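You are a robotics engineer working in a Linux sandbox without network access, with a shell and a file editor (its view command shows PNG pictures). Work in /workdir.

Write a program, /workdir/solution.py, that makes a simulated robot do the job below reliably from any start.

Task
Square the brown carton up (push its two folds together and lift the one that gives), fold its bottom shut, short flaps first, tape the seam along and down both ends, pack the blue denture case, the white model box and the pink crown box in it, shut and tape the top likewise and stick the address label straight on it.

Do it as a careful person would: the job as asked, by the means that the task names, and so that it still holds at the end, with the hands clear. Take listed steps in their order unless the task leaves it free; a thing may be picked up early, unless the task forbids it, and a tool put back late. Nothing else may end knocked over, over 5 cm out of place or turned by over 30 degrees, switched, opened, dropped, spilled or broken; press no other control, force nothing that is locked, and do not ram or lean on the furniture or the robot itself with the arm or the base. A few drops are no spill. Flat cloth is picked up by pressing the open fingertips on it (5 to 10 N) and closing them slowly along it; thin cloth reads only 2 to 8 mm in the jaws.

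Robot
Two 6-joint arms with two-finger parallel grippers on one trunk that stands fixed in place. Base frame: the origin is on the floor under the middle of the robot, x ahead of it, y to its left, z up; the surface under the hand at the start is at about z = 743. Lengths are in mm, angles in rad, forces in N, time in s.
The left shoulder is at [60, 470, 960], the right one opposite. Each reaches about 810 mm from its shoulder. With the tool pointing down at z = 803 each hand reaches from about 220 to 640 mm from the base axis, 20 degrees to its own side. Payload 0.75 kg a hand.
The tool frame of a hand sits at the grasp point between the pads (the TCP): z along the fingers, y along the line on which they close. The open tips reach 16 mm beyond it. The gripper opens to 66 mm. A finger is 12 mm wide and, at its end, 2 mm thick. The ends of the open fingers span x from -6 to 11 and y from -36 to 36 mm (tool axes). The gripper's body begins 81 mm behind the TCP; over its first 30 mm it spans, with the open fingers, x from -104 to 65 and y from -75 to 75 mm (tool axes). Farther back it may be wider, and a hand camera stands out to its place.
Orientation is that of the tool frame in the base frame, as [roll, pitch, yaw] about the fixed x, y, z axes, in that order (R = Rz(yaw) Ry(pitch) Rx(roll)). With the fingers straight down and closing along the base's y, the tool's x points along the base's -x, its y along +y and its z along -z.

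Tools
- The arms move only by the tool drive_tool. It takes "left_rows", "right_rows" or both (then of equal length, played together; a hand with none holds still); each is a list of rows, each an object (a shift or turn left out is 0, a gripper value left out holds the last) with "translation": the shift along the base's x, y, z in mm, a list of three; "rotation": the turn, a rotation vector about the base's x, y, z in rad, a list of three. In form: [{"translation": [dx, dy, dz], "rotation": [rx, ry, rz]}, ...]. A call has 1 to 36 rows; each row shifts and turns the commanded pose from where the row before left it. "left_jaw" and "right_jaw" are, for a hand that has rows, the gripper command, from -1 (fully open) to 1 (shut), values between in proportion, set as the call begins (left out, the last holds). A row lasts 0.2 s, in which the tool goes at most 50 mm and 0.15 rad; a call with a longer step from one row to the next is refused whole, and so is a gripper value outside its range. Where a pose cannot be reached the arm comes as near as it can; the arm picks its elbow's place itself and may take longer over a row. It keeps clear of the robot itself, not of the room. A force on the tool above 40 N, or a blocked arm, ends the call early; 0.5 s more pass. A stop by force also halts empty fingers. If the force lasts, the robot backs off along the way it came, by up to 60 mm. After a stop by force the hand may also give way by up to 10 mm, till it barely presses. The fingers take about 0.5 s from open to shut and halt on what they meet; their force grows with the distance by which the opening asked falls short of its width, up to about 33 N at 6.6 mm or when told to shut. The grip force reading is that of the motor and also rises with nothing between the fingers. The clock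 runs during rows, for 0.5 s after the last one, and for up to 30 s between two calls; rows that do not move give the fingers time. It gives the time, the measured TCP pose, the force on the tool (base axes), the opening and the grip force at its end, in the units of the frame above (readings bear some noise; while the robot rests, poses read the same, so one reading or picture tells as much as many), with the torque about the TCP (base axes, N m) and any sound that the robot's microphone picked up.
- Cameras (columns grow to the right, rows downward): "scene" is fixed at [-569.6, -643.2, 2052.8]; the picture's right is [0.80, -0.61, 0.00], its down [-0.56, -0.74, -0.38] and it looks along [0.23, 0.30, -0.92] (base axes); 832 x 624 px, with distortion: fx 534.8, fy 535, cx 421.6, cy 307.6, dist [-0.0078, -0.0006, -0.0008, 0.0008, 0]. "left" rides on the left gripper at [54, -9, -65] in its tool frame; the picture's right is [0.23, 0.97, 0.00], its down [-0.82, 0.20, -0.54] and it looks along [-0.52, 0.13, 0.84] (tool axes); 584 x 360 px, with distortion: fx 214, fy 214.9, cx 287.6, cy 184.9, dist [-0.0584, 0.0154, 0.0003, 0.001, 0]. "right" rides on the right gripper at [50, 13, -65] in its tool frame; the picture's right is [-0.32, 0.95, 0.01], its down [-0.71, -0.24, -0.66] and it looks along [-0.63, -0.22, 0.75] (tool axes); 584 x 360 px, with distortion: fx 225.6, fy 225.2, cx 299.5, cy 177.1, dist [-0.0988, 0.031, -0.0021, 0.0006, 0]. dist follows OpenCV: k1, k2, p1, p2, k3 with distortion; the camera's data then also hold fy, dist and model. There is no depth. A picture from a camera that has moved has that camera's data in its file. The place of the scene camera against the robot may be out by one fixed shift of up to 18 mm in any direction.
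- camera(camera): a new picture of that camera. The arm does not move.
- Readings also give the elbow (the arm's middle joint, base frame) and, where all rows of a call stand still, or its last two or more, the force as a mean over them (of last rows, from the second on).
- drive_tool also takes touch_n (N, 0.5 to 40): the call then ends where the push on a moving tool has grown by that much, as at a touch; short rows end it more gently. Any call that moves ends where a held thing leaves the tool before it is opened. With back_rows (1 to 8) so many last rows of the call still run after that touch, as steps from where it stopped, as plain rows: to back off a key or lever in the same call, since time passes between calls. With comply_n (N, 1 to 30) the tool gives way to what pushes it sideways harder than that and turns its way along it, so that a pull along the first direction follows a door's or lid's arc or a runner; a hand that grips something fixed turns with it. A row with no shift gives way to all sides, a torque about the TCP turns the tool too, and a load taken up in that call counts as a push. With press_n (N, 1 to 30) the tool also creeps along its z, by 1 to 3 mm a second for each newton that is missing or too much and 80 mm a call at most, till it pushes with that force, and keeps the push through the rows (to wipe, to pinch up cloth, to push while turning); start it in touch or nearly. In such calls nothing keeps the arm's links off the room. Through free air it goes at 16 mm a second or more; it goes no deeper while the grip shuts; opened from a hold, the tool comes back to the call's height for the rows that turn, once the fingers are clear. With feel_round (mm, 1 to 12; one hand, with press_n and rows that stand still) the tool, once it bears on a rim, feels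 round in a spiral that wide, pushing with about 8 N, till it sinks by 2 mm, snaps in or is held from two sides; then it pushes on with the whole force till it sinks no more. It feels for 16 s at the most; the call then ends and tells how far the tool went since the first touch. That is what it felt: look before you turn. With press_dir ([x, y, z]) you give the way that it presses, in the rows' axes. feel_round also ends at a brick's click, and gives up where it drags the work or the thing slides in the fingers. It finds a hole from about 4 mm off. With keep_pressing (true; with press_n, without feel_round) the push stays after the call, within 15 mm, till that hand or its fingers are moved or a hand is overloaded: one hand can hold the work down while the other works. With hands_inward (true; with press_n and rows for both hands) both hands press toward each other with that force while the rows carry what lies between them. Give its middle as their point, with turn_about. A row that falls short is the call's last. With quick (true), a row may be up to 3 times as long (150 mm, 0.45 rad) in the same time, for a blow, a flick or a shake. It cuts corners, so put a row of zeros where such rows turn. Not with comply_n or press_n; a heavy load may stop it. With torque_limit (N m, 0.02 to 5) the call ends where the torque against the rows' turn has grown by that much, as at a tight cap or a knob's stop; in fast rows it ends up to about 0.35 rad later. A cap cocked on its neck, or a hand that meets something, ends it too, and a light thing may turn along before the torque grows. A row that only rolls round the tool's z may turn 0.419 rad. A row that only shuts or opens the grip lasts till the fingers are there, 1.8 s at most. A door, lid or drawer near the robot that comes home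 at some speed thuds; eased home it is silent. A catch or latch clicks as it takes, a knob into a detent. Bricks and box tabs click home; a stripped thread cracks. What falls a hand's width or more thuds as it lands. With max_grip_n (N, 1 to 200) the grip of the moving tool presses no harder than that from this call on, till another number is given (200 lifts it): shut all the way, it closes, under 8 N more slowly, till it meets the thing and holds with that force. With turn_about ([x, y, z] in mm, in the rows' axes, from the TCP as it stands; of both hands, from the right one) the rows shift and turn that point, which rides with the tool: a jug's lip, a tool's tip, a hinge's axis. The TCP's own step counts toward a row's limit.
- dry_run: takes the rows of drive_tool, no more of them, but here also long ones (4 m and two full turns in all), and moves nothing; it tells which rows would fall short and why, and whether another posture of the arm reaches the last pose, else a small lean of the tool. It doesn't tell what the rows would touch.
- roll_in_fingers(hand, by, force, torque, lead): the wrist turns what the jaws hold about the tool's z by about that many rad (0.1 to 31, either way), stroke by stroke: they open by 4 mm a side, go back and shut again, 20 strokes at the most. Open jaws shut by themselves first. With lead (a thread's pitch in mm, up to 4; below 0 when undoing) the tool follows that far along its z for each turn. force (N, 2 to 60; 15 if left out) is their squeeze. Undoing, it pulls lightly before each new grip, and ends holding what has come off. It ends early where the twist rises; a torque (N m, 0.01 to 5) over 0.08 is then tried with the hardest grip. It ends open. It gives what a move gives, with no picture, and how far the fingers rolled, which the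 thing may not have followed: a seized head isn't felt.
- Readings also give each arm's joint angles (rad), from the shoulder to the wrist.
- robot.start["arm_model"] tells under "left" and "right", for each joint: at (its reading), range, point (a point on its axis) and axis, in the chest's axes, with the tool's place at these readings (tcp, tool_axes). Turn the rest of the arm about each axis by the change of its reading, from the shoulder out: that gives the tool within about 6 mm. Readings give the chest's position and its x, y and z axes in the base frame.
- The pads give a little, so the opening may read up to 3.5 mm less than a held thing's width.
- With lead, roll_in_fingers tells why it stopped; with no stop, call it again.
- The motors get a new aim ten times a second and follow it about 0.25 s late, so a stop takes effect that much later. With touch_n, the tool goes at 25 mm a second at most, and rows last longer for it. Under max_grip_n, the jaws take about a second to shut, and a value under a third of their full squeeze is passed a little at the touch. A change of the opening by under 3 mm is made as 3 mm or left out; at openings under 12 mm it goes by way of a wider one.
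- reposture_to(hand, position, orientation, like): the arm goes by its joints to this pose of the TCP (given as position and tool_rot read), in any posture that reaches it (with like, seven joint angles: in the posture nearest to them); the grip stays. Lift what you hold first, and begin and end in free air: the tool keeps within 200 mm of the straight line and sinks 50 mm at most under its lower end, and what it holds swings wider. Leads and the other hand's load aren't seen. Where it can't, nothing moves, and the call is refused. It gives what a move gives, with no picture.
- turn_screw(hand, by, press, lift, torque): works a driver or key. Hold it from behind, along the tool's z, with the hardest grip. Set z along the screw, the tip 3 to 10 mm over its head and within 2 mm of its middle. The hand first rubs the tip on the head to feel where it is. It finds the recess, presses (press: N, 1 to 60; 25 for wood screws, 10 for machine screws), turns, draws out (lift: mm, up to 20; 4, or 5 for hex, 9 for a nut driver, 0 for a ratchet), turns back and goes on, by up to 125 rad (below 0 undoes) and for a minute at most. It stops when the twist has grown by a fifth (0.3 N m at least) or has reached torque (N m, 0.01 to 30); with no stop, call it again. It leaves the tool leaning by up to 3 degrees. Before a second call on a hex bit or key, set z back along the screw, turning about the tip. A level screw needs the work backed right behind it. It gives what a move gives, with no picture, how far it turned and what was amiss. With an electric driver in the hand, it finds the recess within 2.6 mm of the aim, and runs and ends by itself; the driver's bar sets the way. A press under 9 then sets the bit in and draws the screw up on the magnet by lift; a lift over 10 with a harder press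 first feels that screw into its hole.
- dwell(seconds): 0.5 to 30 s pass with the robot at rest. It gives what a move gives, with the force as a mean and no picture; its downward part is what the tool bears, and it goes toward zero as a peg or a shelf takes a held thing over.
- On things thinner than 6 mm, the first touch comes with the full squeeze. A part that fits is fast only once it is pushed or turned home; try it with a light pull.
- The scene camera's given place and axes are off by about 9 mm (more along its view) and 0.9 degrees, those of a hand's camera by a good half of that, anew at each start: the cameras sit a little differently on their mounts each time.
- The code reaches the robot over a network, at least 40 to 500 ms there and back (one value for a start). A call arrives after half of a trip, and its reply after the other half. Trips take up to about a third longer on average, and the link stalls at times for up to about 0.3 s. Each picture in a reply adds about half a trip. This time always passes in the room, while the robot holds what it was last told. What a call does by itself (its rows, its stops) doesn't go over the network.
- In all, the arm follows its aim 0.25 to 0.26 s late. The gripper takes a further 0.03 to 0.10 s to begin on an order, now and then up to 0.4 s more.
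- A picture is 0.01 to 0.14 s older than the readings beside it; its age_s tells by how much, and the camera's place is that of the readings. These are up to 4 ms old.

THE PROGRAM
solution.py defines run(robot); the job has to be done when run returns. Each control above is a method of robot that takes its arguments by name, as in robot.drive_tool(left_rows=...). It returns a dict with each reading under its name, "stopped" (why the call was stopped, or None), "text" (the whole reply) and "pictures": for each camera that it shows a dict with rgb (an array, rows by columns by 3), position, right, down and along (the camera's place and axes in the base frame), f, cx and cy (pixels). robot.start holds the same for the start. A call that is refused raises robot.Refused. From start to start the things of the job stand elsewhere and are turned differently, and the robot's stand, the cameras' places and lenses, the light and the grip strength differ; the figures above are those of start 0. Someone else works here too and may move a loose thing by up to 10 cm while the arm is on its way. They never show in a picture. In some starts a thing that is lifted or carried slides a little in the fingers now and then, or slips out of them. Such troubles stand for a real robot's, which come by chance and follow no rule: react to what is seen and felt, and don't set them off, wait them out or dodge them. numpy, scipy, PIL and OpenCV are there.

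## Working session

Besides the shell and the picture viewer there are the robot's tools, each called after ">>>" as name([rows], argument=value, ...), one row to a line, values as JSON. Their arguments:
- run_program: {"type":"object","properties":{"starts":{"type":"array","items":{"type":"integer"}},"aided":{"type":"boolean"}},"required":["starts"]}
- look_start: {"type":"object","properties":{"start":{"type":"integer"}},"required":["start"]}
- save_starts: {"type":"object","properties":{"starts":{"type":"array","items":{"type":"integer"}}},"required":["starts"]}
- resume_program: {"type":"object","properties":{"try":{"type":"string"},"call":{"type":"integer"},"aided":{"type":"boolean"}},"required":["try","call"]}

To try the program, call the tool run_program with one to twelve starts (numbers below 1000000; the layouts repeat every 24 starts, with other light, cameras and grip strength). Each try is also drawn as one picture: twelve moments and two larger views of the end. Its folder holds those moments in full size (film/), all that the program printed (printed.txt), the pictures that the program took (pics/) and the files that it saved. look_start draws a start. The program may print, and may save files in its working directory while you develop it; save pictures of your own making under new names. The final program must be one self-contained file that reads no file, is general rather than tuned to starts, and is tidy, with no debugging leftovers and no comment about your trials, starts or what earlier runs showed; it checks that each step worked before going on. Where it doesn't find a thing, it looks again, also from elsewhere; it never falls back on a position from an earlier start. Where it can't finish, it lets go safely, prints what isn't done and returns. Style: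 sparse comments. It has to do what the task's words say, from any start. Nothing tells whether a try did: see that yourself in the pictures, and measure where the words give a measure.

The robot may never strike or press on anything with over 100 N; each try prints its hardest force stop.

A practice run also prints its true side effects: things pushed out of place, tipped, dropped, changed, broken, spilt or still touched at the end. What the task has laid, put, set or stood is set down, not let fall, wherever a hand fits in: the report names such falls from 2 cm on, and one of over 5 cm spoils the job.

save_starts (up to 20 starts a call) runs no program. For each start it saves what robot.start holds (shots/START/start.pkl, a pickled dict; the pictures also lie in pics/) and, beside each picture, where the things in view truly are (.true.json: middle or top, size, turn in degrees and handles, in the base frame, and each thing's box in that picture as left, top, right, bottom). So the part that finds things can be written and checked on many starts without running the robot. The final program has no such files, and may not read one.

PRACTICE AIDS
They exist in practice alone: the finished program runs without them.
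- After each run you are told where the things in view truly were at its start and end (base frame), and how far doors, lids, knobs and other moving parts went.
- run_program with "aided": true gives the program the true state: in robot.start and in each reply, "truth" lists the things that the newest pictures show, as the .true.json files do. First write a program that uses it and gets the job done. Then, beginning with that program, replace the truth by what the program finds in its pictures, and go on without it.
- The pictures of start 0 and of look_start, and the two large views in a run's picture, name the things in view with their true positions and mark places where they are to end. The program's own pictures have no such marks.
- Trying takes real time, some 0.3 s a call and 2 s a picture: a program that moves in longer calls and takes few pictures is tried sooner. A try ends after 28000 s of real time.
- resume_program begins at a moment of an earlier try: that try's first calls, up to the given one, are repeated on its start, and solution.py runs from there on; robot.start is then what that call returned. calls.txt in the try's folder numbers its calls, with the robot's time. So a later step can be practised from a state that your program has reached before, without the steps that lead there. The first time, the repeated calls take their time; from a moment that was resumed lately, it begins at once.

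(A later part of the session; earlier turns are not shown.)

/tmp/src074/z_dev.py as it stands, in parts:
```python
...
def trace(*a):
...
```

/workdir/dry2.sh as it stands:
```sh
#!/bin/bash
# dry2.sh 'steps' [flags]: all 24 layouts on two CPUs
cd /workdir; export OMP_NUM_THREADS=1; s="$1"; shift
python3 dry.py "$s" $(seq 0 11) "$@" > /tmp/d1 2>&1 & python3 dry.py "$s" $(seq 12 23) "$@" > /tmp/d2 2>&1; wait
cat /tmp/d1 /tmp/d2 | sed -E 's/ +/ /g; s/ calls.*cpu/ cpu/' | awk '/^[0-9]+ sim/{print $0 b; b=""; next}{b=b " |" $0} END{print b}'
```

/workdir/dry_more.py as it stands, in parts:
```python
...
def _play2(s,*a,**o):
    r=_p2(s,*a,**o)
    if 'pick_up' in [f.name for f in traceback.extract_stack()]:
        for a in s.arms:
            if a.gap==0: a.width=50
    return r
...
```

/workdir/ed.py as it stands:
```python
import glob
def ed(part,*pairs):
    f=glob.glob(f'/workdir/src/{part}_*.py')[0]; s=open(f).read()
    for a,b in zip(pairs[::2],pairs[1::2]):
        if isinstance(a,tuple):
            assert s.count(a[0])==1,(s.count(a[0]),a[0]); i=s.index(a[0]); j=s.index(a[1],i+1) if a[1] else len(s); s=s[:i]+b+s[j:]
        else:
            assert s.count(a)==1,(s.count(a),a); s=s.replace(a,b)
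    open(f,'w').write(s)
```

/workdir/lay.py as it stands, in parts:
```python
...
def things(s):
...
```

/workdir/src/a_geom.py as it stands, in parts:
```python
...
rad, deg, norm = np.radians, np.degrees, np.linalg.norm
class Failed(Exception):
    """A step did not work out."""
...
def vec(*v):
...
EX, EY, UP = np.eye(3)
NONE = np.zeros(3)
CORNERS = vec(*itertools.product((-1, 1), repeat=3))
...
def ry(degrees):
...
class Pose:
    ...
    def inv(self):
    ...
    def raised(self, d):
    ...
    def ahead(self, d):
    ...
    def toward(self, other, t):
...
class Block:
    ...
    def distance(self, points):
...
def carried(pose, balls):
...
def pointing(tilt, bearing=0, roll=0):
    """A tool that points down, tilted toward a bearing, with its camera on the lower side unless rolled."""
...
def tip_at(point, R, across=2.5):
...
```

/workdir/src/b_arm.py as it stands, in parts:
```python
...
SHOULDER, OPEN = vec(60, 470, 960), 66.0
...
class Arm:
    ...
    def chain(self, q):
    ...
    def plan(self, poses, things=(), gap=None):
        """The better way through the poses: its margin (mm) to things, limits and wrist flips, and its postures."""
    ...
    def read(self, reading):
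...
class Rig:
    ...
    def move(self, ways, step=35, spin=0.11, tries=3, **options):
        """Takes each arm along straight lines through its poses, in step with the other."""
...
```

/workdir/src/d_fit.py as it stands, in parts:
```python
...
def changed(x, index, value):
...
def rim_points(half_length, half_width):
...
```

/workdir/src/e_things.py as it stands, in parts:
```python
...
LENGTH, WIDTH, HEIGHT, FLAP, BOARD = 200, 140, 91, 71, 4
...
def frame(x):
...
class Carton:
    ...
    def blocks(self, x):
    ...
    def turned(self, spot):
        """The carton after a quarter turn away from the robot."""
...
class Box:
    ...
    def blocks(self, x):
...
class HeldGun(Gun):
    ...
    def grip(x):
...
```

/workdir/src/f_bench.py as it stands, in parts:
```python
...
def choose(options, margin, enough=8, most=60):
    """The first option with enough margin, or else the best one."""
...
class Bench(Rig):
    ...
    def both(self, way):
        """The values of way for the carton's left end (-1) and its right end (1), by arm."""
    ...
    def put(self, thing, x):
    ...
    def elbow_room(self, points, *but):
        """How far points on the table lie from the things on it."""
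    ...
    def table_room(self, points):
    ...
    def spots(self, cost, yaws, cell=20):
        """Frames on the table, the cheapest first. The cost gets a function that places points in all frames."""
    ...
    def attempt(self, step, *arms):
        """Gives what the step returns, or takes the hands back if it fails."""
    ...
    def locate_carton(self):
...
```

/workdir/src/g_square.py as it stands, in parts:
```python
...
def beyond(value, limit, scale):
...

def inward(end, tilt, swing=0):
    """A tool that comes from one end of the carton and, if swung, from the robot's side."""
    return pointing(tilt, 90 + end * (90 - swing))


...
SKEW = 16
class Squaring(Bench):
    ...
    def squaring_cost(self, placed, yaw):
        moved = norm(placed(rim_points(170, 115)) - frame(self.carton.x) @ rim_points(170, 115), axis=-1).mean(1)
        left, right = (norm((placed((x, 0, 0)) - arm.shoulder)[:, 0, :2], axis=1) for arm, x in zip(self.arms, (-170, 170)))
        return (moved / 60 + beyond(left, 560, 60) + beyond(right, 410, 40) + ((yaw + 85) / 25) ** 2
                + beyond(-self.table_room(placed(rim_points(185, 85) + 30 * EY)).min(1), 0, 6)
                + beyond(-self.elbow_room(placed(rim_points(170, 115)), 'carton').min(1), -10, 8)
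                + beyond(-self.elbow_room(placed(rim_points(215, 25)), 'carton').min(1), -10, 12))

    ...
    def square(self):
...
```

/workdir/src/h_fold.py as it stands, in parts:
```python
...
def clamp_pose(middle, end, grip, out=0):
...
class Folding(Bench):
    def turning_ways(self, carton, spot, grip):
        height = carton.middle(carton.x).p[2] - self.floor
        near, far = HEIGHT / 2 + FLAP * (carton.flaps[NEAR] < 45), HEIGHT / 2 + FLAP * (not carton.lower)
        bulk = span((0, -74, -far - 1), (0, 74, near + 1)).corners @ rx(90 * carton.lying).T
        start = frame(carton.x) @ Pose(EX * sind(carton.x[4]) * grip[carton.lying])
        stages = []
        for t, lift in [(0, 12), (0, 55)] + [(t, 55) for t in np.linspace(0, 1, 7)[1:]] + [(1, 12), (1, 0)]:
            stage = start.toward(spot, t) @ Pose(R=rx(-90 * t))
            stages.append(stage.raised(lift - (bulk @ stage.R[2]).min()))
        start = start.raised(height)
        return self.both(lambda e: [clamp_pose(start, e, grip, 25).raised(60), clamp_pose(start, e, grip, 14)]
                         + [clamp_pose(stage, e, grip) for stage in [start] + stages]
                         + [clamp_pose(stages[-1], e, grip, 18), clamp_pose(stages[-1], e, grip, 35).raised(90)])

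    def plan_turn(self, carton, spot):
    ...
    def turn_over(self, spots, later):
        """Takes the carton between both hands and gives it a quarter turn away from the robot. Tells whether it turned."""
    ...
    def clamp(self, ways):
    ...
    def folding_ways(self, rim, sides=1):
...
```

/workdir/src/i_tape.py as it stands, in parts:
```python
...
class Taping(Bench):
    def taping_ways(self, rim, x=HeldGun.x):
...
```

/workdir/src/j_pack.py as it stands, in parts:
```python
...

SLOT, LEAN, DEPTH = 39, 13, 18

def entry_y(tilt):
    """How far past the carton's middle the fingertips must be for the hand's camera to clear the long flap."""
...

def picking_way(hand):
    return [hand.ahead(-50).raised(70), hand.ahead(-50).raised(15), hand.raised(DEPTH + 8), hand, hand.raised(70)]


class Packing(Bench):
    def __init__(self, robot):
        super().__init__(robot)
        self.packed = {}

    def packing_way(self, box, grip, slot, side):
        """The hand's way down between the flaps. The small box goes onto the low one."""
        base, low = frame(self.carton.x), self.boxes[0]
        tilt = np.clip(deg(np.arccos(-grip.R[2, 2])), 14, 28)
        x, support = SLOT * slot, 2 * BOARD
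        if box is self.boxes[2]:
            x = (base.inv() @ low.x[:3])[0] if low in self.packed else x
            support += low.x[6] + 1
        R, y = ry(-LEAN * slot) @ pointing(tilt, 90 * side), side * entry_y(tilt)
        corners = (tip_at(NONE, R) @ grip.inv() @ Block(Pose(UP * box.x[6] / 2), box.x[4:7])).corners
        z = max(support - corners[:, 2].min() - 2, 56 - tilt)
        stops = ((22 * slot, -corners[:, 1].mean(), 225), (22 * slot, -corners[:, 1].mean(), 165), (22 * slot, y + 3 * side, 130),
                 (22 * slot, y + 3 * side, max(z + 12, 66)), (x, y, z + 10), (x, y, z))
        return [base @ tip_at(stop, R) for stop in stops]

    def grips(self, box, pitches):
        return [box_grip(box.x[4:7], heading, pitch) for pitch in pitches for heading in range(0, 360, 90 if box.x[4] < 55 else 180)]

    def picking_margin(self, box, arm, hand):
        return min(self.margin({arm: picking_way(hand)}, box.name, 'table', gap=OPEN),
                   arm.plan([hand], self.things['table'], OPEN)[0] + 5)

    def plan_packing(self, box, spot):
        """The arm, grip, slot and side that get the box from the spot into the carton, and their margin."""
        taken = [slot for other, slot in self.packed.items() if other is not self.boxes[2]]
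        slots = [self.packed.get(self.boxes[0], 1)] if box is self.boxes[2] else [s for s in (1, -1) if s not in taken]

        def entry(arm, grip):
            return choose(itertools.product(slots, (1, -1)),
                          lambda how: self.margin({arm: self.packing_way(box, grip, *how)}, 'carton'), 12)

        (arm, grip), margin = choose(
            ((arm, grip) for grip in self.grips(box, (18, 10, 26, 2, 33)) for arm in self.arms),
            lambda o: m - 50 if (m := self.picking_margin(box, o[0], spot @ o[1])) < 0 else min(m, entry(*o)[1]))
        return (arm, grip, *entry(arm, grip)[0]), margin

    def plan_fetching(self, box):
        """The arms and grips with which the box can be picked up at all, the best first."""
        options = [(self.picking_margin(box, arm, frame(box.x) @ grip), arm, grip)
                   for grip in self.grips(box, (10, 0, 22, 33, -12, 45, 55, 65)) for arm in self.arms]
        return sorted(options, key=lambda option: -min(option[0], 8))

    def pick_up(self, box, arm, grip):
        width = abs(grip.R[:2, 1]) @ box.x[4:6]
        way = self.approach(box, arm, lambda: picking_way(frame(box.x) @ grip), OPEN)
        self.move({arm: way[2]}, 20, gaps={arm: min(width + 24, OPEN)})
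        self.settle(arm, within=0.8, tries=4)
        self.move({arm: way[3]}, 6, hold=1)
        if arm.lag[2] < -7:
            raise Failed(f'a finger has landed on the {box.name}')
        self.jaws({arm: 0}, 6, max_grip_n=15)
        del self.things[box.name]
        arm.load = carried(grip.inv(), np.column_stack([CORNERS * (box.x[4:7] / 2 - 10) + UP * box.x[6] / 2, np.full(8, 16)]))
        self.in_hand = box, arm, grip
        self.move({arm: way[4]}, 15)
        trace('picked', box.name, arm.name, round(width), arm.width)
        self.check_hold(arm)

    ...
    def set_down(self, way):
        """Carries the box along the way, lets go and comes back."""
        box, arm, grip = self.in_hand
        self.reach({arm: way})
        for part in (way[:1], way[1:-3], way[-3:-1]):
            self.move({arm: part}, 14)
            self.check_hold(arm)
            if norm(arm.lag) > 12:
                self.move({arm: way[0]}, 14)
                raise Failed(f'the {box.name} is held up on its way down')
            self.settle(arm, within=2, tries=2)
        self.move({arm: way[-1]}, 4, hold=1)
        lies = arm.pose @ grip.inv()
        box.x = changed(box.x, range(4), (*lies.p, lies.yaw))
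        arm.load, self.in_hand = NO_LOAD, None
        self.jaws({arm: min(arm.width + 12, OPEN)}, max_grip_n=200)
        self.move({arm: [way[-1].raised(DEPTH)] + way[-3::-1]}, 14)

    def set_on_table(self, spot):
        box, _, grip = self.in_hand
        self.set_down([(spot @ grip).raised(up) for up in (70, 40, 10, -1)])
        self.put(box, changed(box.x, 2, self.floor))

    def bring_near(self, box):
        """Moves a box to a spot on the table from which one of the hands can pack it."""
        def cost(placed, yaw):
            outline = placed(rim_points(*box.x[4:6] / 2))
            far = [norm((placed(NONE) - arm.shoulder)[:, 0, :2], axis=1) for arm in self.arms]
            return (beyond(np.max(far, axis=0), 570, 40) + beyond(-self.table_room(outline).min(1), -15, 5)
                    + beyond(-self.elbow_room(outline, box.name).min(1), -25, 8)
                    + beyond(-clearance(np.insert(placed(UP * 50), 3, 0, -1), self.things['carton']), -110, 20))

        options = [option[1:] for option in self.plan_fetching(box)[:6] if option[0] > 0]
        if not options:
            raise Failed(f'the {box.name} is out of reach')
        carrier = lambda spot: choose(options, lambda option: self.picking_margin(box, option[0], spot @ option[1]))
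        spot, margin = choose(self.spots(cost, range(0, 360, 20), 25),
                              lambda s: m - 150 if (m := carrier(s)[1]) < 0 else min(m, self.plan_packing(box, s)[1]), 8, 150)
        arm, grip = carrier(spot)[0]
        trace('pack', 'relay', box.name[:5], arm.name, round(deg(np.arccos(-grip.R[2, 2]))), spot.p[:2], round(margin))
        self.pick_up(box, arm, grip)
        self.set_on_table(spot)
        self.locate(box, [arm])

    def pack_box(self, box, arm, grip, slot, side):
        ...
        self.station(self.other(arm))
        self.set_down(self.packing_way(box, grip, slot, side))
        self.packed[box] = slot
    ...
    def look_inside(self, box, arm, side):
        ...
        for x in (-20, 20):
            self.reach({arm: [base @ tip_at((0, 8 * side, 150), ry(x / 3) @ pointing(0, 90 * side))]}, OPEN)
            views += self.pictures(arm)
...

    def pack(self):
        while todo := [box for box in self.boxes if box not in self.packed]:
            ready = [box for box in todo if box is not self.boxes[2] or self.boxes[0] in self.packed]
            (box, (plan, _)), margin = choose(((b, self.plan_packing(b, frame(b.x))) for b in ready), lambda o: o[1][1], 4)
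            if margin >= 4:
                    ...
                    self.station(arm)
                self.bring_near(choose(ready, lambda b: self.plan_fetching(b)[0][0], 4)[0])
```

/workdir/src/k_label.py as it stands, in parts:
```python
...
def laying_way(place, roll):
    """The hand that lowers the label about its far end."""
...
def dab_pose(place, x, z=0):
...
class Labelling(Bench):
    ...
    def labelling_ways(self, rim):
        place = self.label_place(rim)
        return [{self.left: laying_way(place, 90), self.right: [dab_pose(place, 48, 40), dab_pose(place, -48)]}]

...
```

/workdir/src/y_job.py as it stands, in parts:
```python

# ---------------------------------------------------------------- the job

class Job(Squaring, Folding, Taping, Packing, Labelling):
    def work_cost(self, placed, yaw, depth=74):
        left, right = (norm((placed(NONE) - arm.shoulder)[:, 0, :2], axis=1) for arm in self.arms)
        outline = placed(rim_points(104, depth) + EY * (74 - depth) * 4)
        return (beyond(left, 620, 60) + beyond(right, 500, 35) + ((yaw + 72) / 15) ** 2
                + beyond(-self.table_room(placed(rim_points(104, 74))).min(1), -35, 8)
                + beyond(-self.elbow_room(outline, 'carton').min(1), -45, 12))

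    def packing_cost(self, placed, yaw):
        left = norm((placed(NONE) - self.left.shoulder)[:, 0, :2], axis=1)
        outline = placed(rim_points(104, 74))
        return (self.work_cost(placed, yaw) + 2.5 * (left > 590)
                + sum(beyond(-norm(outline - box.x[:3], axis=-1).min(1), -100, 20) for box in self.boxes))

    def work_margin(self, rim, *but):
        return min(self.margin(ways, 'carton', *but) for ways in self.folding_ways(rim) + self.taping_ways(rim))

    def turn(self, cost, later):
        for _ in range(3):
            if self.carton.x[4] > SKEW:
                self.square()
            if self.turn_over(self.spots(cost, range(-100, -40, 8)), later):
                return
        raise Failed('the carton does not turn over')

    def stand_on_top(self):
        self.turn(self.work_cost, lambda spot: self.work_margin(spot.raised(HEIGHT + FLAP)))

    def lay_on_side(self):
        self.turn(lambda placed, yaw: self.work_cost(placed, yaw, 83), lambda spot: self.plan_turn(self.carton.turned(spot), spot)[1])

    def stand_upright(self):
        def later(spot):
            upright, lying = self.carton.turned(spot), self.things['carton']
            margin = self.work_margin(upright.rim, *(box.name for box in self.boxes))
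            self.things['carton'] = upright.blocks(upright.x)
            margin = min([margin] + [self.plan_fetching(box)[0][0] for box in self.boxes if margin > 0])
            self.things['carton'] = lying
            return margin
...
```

View /workdir/v/a.png

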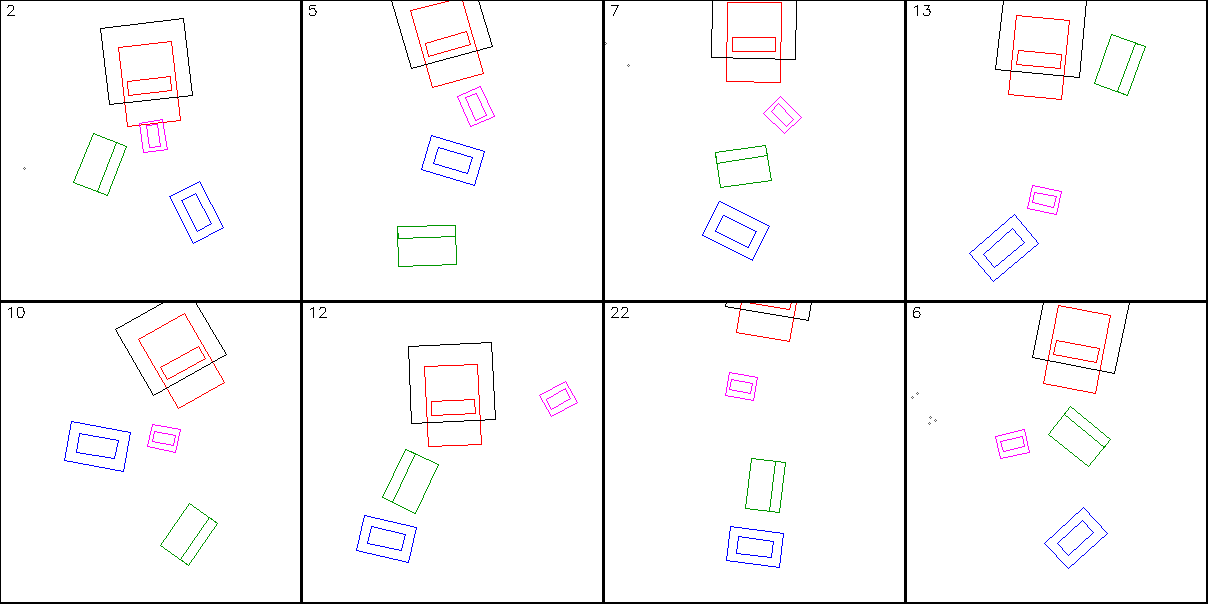

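```bash
cd /workdir && export OMP_NUM_THREADS=1; python3 - <<'E'
from ed import ed
ed('j','39, 13, 18','39, 13, 16',
('def picking_way','\n\nclass Packing'),'''def picking_way(hand):
    return [hand.ahead(-60).raised(50), hand.ahead(-50).raised(15), hand.ahead(-18).raised(12), hand]


def box_load(size, grip):
    return carried(grip.inv(), np.column_stack([CORNERS * (size / 2 - 8) + UP * size[2] / 2, np.full(8, 12)]))


def box_gap(size, grip):
    return min(abs(grip.R[:, 1]) @ size + 20, OPEN)
''',
('        R, y = ry(-LEAN','    def grips'),'''        y = side * entry_y(tilt)
        pose = lambda x, y, z, lean: tip_at((x, y, z), ry(-lean) @ pointing(tilt, 90 * side))
        corners = (pose(0, 0, 0, LEAN * slot) @ grip.inv() @ Block(Pose(UP * box.x[6] / 2), box.x[4:])).corners
        z, middle = max(support - corners[:, 2].min() - 2, 59 - tilt), -corners[:, 1].mean()
        stops = ((10 * arm.side, middle, 218, 22 * arm.side), (10 * arm.side, middle, 170, 16 * arm.side),
                 (8 * arm.side, y + 3 * side, 130, 8 * arm.side), (14 * slot, y + 3 * side, max(z + 16, 72), 2 * slot),
                 (x, y + 2 * side, z + 10, LEAN * slot), (x, y, z, LEAN * slot))
        return [base @ pose(*stop) for stop in stops]

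''',
'def packing_way(self, box, grip, slot, side)','def packing_way(self, box, arm, grip, slot, side)',
'self.packing_way(box, grip, *how)','self.packing_way(box, arm, grip, *how)','self.packing_way(box, grip, slot, side)','self.packing_way(box, arm, grip, slot, side)',
('    def picking_margin','    def plan_packing'),'''    def picking_margin(self, box, spot, arm, grip):
        load, arm.load, gap = arm.load, box_load(box.x[4:], grip), box_gap(box.x[4:], grip)
        margin = self.margin({arm: picking_way(spot @ grip)}, box.name, 'table', gap=gap)
        arm.load = load
        return min(margin, arm.plan([spot @ grip], self.things['table'], gap)[0] + 5)

''',
'(18, 10, 26, 2, 33)','(22, 16, 28, 10, 34, 3)','self.picking_margin(box, o[0], spot @ o[1])','self.picking_margin(box, spot, *o)',
'self.picking_margin(box, arm, frame(box.x) @ grip)','self.picking_margin(box, frame(box.x), arm, grip)',
'self.picking_margin(box, option[0], spot @ option[1])','self.picking_margin(box, spot, *option)',
'''        width = abs(grip.R[:2, 1]) @ box.x[4:6]
''','','min(width + 24, OPEN)','box_gap(box.x[4:], grip)',
('        arm.load = carried(grip.inv(), np','        self.in_hand = box'),'        arm.load = box_load(box.x[4:], grip)\n',
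'self.move({arm: way[4]}, 15)','self.move({arm: way[2::-1]}, 15)',"round(width), arm.width)","box.x[4:].round(), arm.width)",
'''        options = [option[1:] for option in self.plan_fetching(box)[:6] if option[0] > 0]
        if not options:
            raise Failed(f'the {box.name} is out of reach')
''','''        options = self.plan_fetching(box)
        if options[0][0] < -10:
            raise Failed(f'the {box.name} is out of reach')
        options = [option[1:] for option in options[:6] if option[0] >= min(options[0][0] - 2, 5)]
''',
'[(spot @ grip).raised(up) for up in (70, 40, 10, -1)]','picking_way((spot @ grip).raised(-1))',
'[way[-1].raised(DEPTH)] + way[-3::-1]','way[-2::-1]',
'self.margin({arm: self.packing_way(box, arm, grip, *how)}, \'carton\'), 12)','self.margin({arm: self.packing_way(box, arm, grip, *how)}, \'carton\'))',
'[s for s in (1, -1) if s not in taken]','[s for s in (-1, 1) if s not in taken]')
import re
s=open('src/j_pack.py').read().replace('box.x[4:7]','box.x[4:]'); open('src/j_pack.py','w').write(s)
ed('y','def work_cost(self, placed, yaw, depth=74):','def work_cost(self, placed, yaw, depth=74, border=35):','-35, 8)','-border, 8)','(yaw + 72)','(yaw + 79)',
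'self.work_cost(placed, yaw) + 2.5 * (left > 590)','self.work_cost(placed, yaw, border=10) + 2 * (left > 585)',
'range(-100, -40, 8)','range(-94, -60, 6)',
('        def later(spot):\n            upright',None),'''        def fetching(blocks):
            lying, self.things['carton'] = self.things['carton'], blocks
            margins = [min(self.plan_fetching(box)[0][0], 8) for box in self.boxes]
            self.things['carton'] = lying
            return vec(*margins)

        def later(spot):
            upright = self.carton.turned(spot)
            margin = self.work_margin(upright.rim, *(box.name for box in self.boxes))
            return margin if margin < 0 else min(margin, 8 + min(fetching(upright.blocks(upright.x)) - unhindered))

        unhindered = fetching([])
        self.turn(self.packing_cost, later)
''',"self.margin(ways, 'carton', *but)","self.margin(ways, 'carton', self.gun.name, *but)")
E
sed -i "s/    if 'pick_up' in \[f.name for f in traceback.extract_stack()\]:/    if 'pack' in [f.name for f in traceback.extract_stack()]:/" dry_more.py
echo "Rig.hop=lambda s,a,q:Rig.play(s,{a:between(a.goal_q,q)},hop=1)" >> dry_more.py
sed -i "s/ s\/ calls.\*cpu\/ cpu\/'/ s\/ calls.*cpu\/ cpu\/; s\/left\/L\/g; s\/right\/R\/g; s\/turn to|pack |\\\\. ?\/ \/g; s\/[][]\/\/g; s\/ +\/ \/g'/" dry2.sh; cat dry2.sh | tail -1; time ./dry2.sh 'inverted lay_on_side stand_upright pack'
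```

```text
cat /tmp/d1 /tmp/d2 | sed -E 's/ +/ /g; s/ calls.*cpu/ cpu/; s/left/L/g; s/right/R/g; s/turn to|pack |\. ?/ /g; s/[][]//g; s/ +/ /g' | awk '/^[0-9]+ sim/{print $0 b; b=""; next}{b=b " |" $0} END{print b}'
0 sim 314s cpu 5 3 | 360 -120 -76 9 | 340 -200 -94 8 | blue R 22 -1 1 13 | pink R 28 -1 1 10 | relay white L 10 315 30 12 | white R 22 1 1 12
1 sim 253s cpu 5 2 | 360 -120 -88 9 | 360 -160 -88 8 | blue R 22 -1 1 22 | white R 28 1 1 10 | pink R 34 -1 1 13
2 sim 382s cpu 4 4 | 400 -80 -82 13 | 380 -80 -82 8 | relay blue L 10 290 105 9 | blue R 10 -1 1 9 | relay white L 10 290 105 10 | white R 10 1 1 10 | relay pink L 22 290 105 9 | pink R 22 -1 1 9
3 sim 384s cpu 29 1 | 380 -60 -94 8 | 400 -60 -82 -2 | relay blue L 10 340 130 8 | blue R 28 -1 1 8 | relay white L 10 340 130 9 | white R 28 1 1 9 | relay pink L 10 315 155 7 | pink R 28 -1 1 7
4 sim 378s cpu 10 6 | 440 -80 -70 7 | 420 -80 -76 8 | relay blue L 10 365 130 10 | blue R 34 -1 1 10 | relay white L 10 365 105 8 | white R 22 1 1 8 | relay pink L 22 340 105 11 | pink R 16 -1 1 11
5 sim 249s cpu 38 7 | 420 -120 -88 8 | 400 -120 -88 6 | relay blue L 0 390 80 3 | relay blue L 0 390 80 3 | relay blue L 0 390 80 3 | relay blue L 0 390 80 3 | FAILED too many relays 'pack:173', 'bn:29'
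6 sim 162s cpu 2 0 | 360 -80 -88 14 | 320 -80 -88 -67 | white R 3 -1 -1 8 | FAILED the blue denture case is out of reach 'pack:173', 'bn:30', 'bring_near:135'
7 sim 345s cpu 11 5 | 380 -160 -82 4 | 380 -160 -82 4 | blue R 22 -1 1 17 | relay white L 10 340 55 27 | white R 22 1 1 27 | relay pink L 22 340 55 16 | pink R 22 -1 1 16
8 sim 141s cpu 9 1 | 440 -100 -76 6 | 380 -40 -76 -18 | blue L 28 1 1 7 | FAILED the work is out of reach of the L arm 'pack:169', 'pack_box:153', 'look_inside:158', 'reach:311'
9 sim 388s cpu 9 5 | 400 -100 -94 9 | 360 -160 -88 4 | relay blue L 45 365 55 16 | blue R 22 -1 1 16 | relay white L 10 340 55 13 | white R 22 1 1 13 | relay pink L 10 340 55 16 | pink R 16 -1 1 16
10 sim 382s cpu 8 4 | 400 -100 -82 12 | 400 -100 -70 4 | relay blue L 10 315 80 10 | blue R 16 -1 1 10 | relay white L 10 315 80 13 | white R 10 1 1 13 | relay pink L 10 315 80 10 | pink R 10 -1 1 10
11 sim 256s cpu 9 8 | 340 -140 -94 4 | 320 -200 -94 5 | blue R 22 -1 1 15 | white R 22 1 1 17 | pink R 22 -1 1 17
12 sim 354s cpu 13 4 | 360 -220 -82 1 | 340 -220 -88 3 | relay blue L 55 340 -20 8 | blue R 22 -1 1 8 | pink R 22 -1 1 17 | relay white L 10 340 5 20 | white R 22 1 1 31
13 sim 342s cpu 6 6 | 380 -80 -88 11 | 360 -140 -82 8 | relay blue L 22 290 55 14 | blue R 10 -1 1 14 | pink R 22 -1 1 10 | relay white L 65 290 55 11 | white R 22 1 1 18
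14 sim 338s cpu 6 9 | 400 -140 -94 3 | 360 -140 -88 8 | relay blue L 10 290 80 19 | blue R 22 -1 1 19 | pink R 10 -1 1 9 | relay white L 12 290 80 28 | white R 22 1 1 28
15 sim 412s cpu 14 1 | 380 -40 -88 5 | 380 -60 -82 2 | relay blue L 10 265 130 10 | blue R 22 -1 1 10 | relay white L 10 265 130 14 | white R 22 1 1 14 | relay pink L 10 265 130 9 | pink R 16 -1 1 9
16 sim 255s cpu 8 9 | 400 -220 -82 5 | 380 -200 -88 1 | blue R 10 -1 1 6 | white R 34 1 1 10 | pink R 3 -1 1 5
17 sim 386s cpu 7 5 | 380 -120 -88 10 | 400 -160 -82 8 | relay blue L 10 390 30 9 | blue R 10 -1 1 9 | relay white L 10 315 55 19 | white R 22 1 1 19 | relay pink L 22 315 55 16 | pink R 22 -1 1 16
18 sim 402s cpu 13 5 | 360 -80 -76 7 | 360 -80 -76 7 | relay blue L 10 290 105 9 | blue R 10 -1 1 9 | relay white L 10 290 105 11 | white R 10 1 1 11 | relay pink L 33 290 105 10 | pink R 16 -1 1 10
19 sim 388s cpu 16 4 | 420 -80 -94 8 | 380 -120 -76 3 | relay blue L 12 290 80 12 | blue R 16 -1 1 12 | relay white L 10 290 80 10 | white R 22 1 1 10 | relay pink L 10 290 80 16 | pink R 22 -1 1 16
20 sim 311s cpu 11 4 | 400 -140 -76 11 | 360 -200 -88 8 | white R 22 -1 1 26 | relay blue L 10 265 55 18 | blue R 22 1 1 18 | pink R 22 1 1 15
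21 sim 255s cpu 26 7 | 380 -20 -88 9 | 360 -60 -82 -3 | relay blue L 0 340 130 4 | relay blue L 33 515 5 4 | relay blue L 33 515 5 4 | relay blue L 33 515 5 4 | FAILED too many relays 'pack:173', 'bn:29'
22 sim 390s cpu 11 8 | 420 -40 -70 -56 | 360 -100 -82 -18 | relay blue L 10 315 105 11 | blue R 16 -1 1 11 | relay white L 10 315 105 10 | white R 16 1 1 10 | relay pink L 10 315 105 12 | pink R 22 -1 1 12
23 sim 381s cpu 10 0 | 420 -140 -88 11 | 400 -140 -82 8 | relay blue L 10 340 55 10 | blue R 10 -1 1 10 | relay white L 10 340 55 8 | white R 10 1 1 13 | relay pink L 22 315 55 16 | pink R 22 -1 1 16

real	2m28.851s
user	4m51.266s
sys	0m0.304s
```

```bash
cd /workdir && export OMP_NUM_THREADS=1; python3 - <<'E'
from ed import ed
ed('j','''base @ tip_at((0, 8 * side, 150), ry(x / 3) @ pointing(0, 90 * side))''','''base @ tip_at((x, 8 * side, 150), ry(-16 * arm.side) @ pointing(0, 90 * side))''',
('            far = [norm(','            return (beyond(np.max'),'''            packer = self.left if distance(self.left, self.carton.x[:3]) < 595 else self.right
            far = [distance(arm, placed(NONE)[:, 0]) for arm in (options[0][0], packer)]
''','570, 40','540, 50',
'''    def pack(self):
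        while''','''    def pack(self):
        moved = []
        while''','lambda o: o[1][1], 4)','lambda o: o[1][1] + 6 * moved.count(o[0]), 4)',
'''                self.bring_near(choose(ready, lambda b: self.plan_fetching(b)[0][0], 4)[0])''','''                moved.append(choose(ready, lambda b: self.plan_fetching(b)[0][0], 4)[0])
                self.bring_near(moved[-1])''',
'''        options = [(self.picking_margin(box, frame(box.x), arm, grip), arm, grip)
''','''        options = [(min(self.picking_margin(box, frame(box.x), arm, grip), 8) - 5 * (grip.R[2, 2] > -0.8), arm, grip)
''','-min(option[0], 8)','-option[0]')
ed('g','''def inward(''','''def distance(arm, points):
    return norm((points - arm.shoulder)[..., :2], axis=-1)


def inward(''','norm((placed((x, 0, 0)) - arm.shoulder)[:, 0, :2], axis=1)','distance(arm, placed((x, 0, 0))[:, 0])')
ed('h','''        start = start.raised(height)
        return self.both(lambda e: [clamp_pose(start, e, grip, 25).raised(60), clamp_pose(start, e, grip, 14)]
                         + [clamp_pose(stage, e, grip) for stage in [start] + stages]
''','''        return self.clamping_ways([start.raised(height)] + stages, grip)

    def sliding_ways(self, spot):
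        stages = [frame(self.carton.x).toward(spot, t) for t in np.linspace(0, 1, 10)] + [spot]
        return choose((self.clamping_ways(stages, (0, 64, 0, tilt, tilt)) for tilt in (22, 12)),
                      lambda ways: self.margin(ways, 'carton', gap=60))

    def clamping_ways(self, stages, grip):
        return self.both(lambda e: [clamp_pose(stages[0], e, grip, 25).raised(60), clamp_pose(stages[0], e, grip, 14)]
                         + [clamp_pose(stage, e, grip) for stage in stages]
''')
open('src/y_job.py','w').write('''
# ---------------------------------------------------------------- the job

YAWS = range(-94, -60, 6)


class Job(Squaring, Folding, Taping, Packing, Labelling):
    def room_cost(self, placed, yaw, border=35, flaps=0):
        outline = placed(rim_points(104, 74 + flaps / 2) - EY * flaps / 2)
        return (((yaw + 79) / 15) ** 2 + beyond(-self.table_room(placed(rim_points(104, 74))).min(1), -border, 8)
                + beyond(-self.elbow_room(outline, 'carton').min(1), -45, 12))

    def work_spots(self, **room):
        return self.spots(lambda placed, yaw: self.room_cost(placed, yaw, **room)
                          + beyond(distance(self.left, placed(NONE)[:, 0]), 640, 60)
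                          + beyond(distance(self.right, placed(NONE)[:, 0]), 490, 35), YAWS)

    def packing_spots(self, arm, reach):
        def cost(placed, yaw):
            gaps = [norm(placed(rim_points(104, 74)) - box.x[:3], axis=-1).min(1) for box in self.boxes]
            return (self.room_cost(placed, yaw, 5) + ((distance(arm, placed(NONE)[:, 0]) - reach) / 14) ** 2
                    + sum(beyond(-gap, -100, 20) for gap in gaps))
        return (spot for spot in self.spots(cost, YAWS[::2]) if distance(arm, spot.p) < 585)

    def work_margin(self, rim):
        return min([self.margin(ways, 'carton') for ways in self.folding_ways(rim)]
                   + [self.margin(ways, 'carton', self.gun.name) for ways in self.taping_ways(rim)])

    def turn(self, spots, later):
        for _ in range(3):
            if self.carton.x[4] > SKEW:
                self.square()
            if self.turn_over(spots(), later):
                return
        raise Failed('the carton does not turn over')

    def stand_on_top(self):
        self.turn(self.work_spots, lambda spot: self.work_margin(spot.raised(HEIGHT + FLAP)))

    def lay_on_side(self):
        self.turn(lambda: self.work_spots(border=10, flaps=45), lambda spot: self.plan_turn(self.carton.turned(spot), spot)[1])

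    def stand_upright(self):
        def fetching(blocks):
            lying, self.things['carton'] = self.things['carton'], blocks
            margins = [self.plan_fetching(box)[0][0] for box in self.boxes]
            self.things['carton'] = lying
            return vec(*margins)

        def later(spot):
            upright, outline = self.carton.turned(spot), spot @ rim_points(104, 74)
            margin = min(self.elbow_room(outline, 'carton').min() - 15, self.table_room(outline).min() + 25)
            return margin if margin < 0 else min(margin, 10 + min(fetching(upright.blocks(upright.x)) - unhindered))

        unhindered = fetching([])
        self.turn(lambda: itertools.chain(itertools.islice(self.packing_spots(self.left, 565), 12),
                                          self.packing_spots(self.right, 415)), later)

    def make_closable(self):
        """Slides the packed carton to where both hands can shut it."""
        margin = lambda spot: min(self.work_margin(rim := spot.raised(HEIGHT + 2)), self.margin(self.labelling_ways(rim), 'carton'))
        for enough in (10, 3, 0):
            if margin(frame(self.carton.x)) < enough:
                spot, m = choose(self.work_spots(border=15), lambda s: min(margin(s), 4 * self.sliding_ways(s)[1]), 15)
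                trace('turn to', 'slide', spot.p[:2], round(spot.yaw), round(m))
                self.attempt(lambda: self.clamp(self.sliding_ways(spot)[0]))
                self.put(self.carton, changed(self.carton.x, range(4), (*spot.p, spot.yaw)))
                self.locate_carton()
''')
ed('k',"return [{self.left: laying_way(place, 90), self.right: [dab_pose(place, 48, 40), dab_pose(place, -48)]}]","return {self.left: laying_way(place, 90), self.right: [dab_pose(place, 48, 40), dab_pose(place, -48)]}")
E
time ./dry2.sh 'square stand_on_top fold_flaps tape lay_on_side stand_upright pack make_closable fold_flaps tape stick_label' | sed -E "s/(blue|white|pink)/\U\1/g; s/BLUE/B/g; s/WHITE/W/g; s/PINK/P/g; s/relay/r/g" > /tmp/o; cut -c1-520 /tmp/o
```

```text
0 sim 1122s cpu 6 0 | L room 0 03 jump 0 04 wrist 0 37 -64 68 45 -18 21 23 '<lambda>:131', 'unfold:112' | 360 -180 -82 11 | 360 -180 -82 9 | 380 -200 -82 10 | B R 22 -1 1 13 | P R 28 -1 1 10 | r W L 10 290 5 11 | W R 22 1 1 17 | slide 360 -80 -82 17 | label 48 -90 12
1 sim 1096s cpu 9 5 | 360 -120 -76 12 | L room 0 37 jump 0 47 wrist 0 30 -58 27 84 -22 32 33 'attempt:154', 'fold_short_flaps:95' | 360 -160 -88 12 | 360 -180 -94 10 | B R 22 -1 1 24 | W R 28 1 1 10 | P R 34 -1 1 13 | slide 360 -100 -82 19 | label 35 90 14
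2 sim 1198s cpu 9 0 | 400 -100 -82 10 | 380 -100 -76 13 | 380 -200 -82 9 | r B L 10 315 5 12 | B R 22 -1 1 18 | r W L 10 315 5 10 | W R 16 1 1 16 | r P L 22 315 5 16 | P R 22 -1 1 22 | slide 380 -100 -76 16 | L room 0 39 jump 0 45 wrist 0 31 -54 34 89 143 -23 -128 'attempt:154', 'fold_short_flaps:95' | L room 0 18 jump 0 48 wrist 0 35 -56 38 79 163 -36 -148 'attempt:154', 'fold_short_flaps:98' | label 35 90 40
3 sim 1085s cpu 15 1 | 380 -100 -76 9 | 380 -80 -94 -52 | 340 -40 -82 2 | B L 28 -1 1 11 | W L 22 1 1 17 | P L 22 -1 1 17 | slide 360 -80 -82 17 | label 35 90 23
4 sim 1205s cpu 10 0 | 440 -120 -82 10 | 400 -80 -82 12 | 400 -180 -94 10 | r B L 10 365 30 17 | B R 22 -1 1 28 | r W L 10 365 30 14 | W R 10 1 1 20 | r P L 22 340 30 16 | P R 22 -1 1 22 | slide 420 -120 -82 22 | label 35 90 33
5 sim 1207s cpu 9 0 | 440 -120 -82 9 | 420 -120 -88 8 | 420 -240 -82 10 | r B L 0 365 5 17 | B R 22 -1 1 33 | r W L 10 365 5 25 | W R 22 1 1 38 | r P L 33 340 -20 11 | P R 22 -1 1 22 | slide 420 -160 -94 -29 | label 35 90 10
6 sim 1078s cpu 8 5 | 320 -220 -88 5 | 320 -80 -88 12 | 400 -260 -82 9 | B R 22 -1 1 24 | W R 22 1 1 9 | P R 28 -1 1 10 | slide 380 -100 -82 21 | label 28 90 -21
7 sim 1113s cpu 19 8 | 380 -120 -82 18 | 380 -160 -82 4 | 420 -240 -82 6 | B R 22 -1 1 17 | r W L 10 315 5 30 | W R 22 1 1 36 | P R 22 -1 1 11 | slide 360 -120 -82 -75 | label 35 90 25
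8 sim 1173s cpu 22 4 | 400 -100 -76 12 | 400 -100 -70 1 | 400 0 -94 4 | B L 22 -1 1 9 | W L 22 1 1 11 | P R 16 -1 1 14 | slide 340 -120 -94 -28 | slide 360 -120 -94 -19 | slide 360 -120 -94 -19 | label 35 90 32
9 sim 1240s cpu 10 2 | 400 -120 -82 15 | 380 -120 -88 9 | 360 -180 -94 10 | r W L 10 340 30 9 | W R 16 -1 1 15 | r B L 45 340 30 12 | B R 10 1 1 18 | r P L 10 340 30 16 | P R 22 1 1 22 | slide 380 -100 -82 21 | label 35 90 30
10 sim 1068s cpu 6 7 | 400 -100 -82 11 | 400 -100 -82 12 | 400 0 -82 10 | B L 22 -1 1 18 | W L 22 1 1 18 | P L 22 -1 1 17 | slide 420 -80 -76 18 | label 35 90 25
11 sim 1094s cpu 13 2 | 320 -180 -82 13 | L room 0 38 jump 0 49 wrist 0 32 -59 29 102 -138 35 149 'attempt:154', 'fold_short_flaps:95' | 340 -200 -94 2 | 400 -240 -82 10 | B R 22 -1 1 15 | W R 3 1 1 11 | P R 22 -1 1 17 | slide 340 -80 -82 -62 | label 35 -90 -16
12 sim 1141s cpu 18 7 | 380 -160 -88 15 | 340 -220 -88 3 | 360 -220 -70 4 | r W L 10 415 5 14 | B R 22 -1 1 12 | W R 22 1 1 20 | P R 22 -1 1 17 | slide 380 -100 -82 21 | label 42 -90 -14
13 sim 1205s cpu 12 0 | 360 -100 -76 9 | 380 -120 -82 8 | 360 -180 -70 8 | r B L 10 290 30 27 | B R 22 -1 1 33 | P R 22 -1 1 10 | r W L 65 290 30 11 | W R 22 1 1 38 | slide 340 -80 -82 -23 | slide 360 -100 -82 17 | label 35 90 34
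14 sim 1160s cpu 10 8 | 400 -120 -76 10 | 360 -120 -82 8 | 340 -140 -82 10 | r B L 22 290 55 12 | B R 10 -1 1 18 | P R 10 -1 1 5 | r W L 12 290 55 11 | W R 10 1 1 17 | slide 360 -80 -82 16 | label 35 90 39
15 sim 1069s cpu 8 5 | 380 -100 -76 12 | 360 -60 -94 16 | 400 20 -82 10 | B L 22 -1 1 14 | W L 22 1 1 22 | P L 22 -1 1 14 | slide 380 -60 -76 18 | L room 0 25 jump 0 52 wrist 0 33 -53 33 90 158 -31 -141 'attempt:154', 'fold_short_flaps:98' | label 35 90 40
16 sim 1098s cpu 21 5 | 380 -180 -82 11 | 400 -200 -82 4 | 400 -220 -82 7 | B R 10 -1 1 6 | W R 34 1 1 10 | P R 22 -1 1 17 | slide 360 -80 -82 17 | label 35 90 33
17 sim 1168s cpu 19 1 | 380 -140 -82 14 | 400 -140 -82 11 | 360 -180 -70 6 | r B L 10 315 5 14 | B R 22 -1 1 21 | P R 22 -1 1 8 | r W L 10 315 30 11 | W R 22 1 1 17 | slide 360 -80 -82 -3 | label 48 -90 -3
18 sim 1198s cpu 15 0 | 340 -100 -82 14 | 340 -140 -88 10 | 320 -140 -82 10 | r B L 10 290 55 8 | B R 10 -1 1 14 | r W L 10 290 55 10 | W R 10 1 1 16 | r P L 33 290 55 11 | P R 16 -1 1 17 | slide 360 -100 -82 17 | label 35 90 39
19 sim 1206s cpu 11 7 | 400 -100 -76 13 | 380 -120 -76 8 | 400 -220 -82 10 | r B L 12 315 5 24 | B R 22 -1 1 32 | r W L 10 315 5 15 | W R 22 1 1 39 | r P L 10 315 5 16 | P R 22 -1 1 22 | slide 420 -120 -82 -28 | label 35 90 14
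20 sim 1152s cpu 19 7 | 380 -160 -82 10 | 400 -140 -76 11 | 360 -200 -94 7 | W R 22 -1 1 26 | r B L 10 265 30 13 | B R 10 1 1 19 | P R 22 1 1 15 | slide 360 -100 -82 15 | label 35 90 31
21 sim 1064s cpu 13 8 | 380 -100 -82 11 | 380 -60 -88 4 | 380 0 -94 10 | B L 22 -1 1 12 | W L 22 1 1 15 | P L 22 -1 1 14 | slide 360 -60 -76 12 | L room 0 24 jump 0 56 wrist 0 31 -55 30 93 159 -31 -144 'attempt:154', 'fold_short_flaps:98' | label 35 90 12
22 sim 1092s cpu 16 0 | 400 -80 -76 13 | 360 -40 -94 3 | 400 20 -70 -4 | B L 3 -1 1 5 | W L 22 1 1 21 | P L 22 -1 1 16 | slide 380 -60 -82 -80 | label 35 90 24
23 sim 1210s cpu 10 3 | 420 -120 -82 14 | 400 -140 -82 13 | 400 -220 -82 10 | r B L 10 340 5 9 | B R 22 -1 1 33 | r W L 10 340 5 27 | W R 22 1 1 33 | r P L 22 340 5 14 | P R 22 -1 1 20 | slide 400 -120 -88 19 | label 35 90 32

real	2m58.434s
user	5m16.541s
sys	0m0.496s
```

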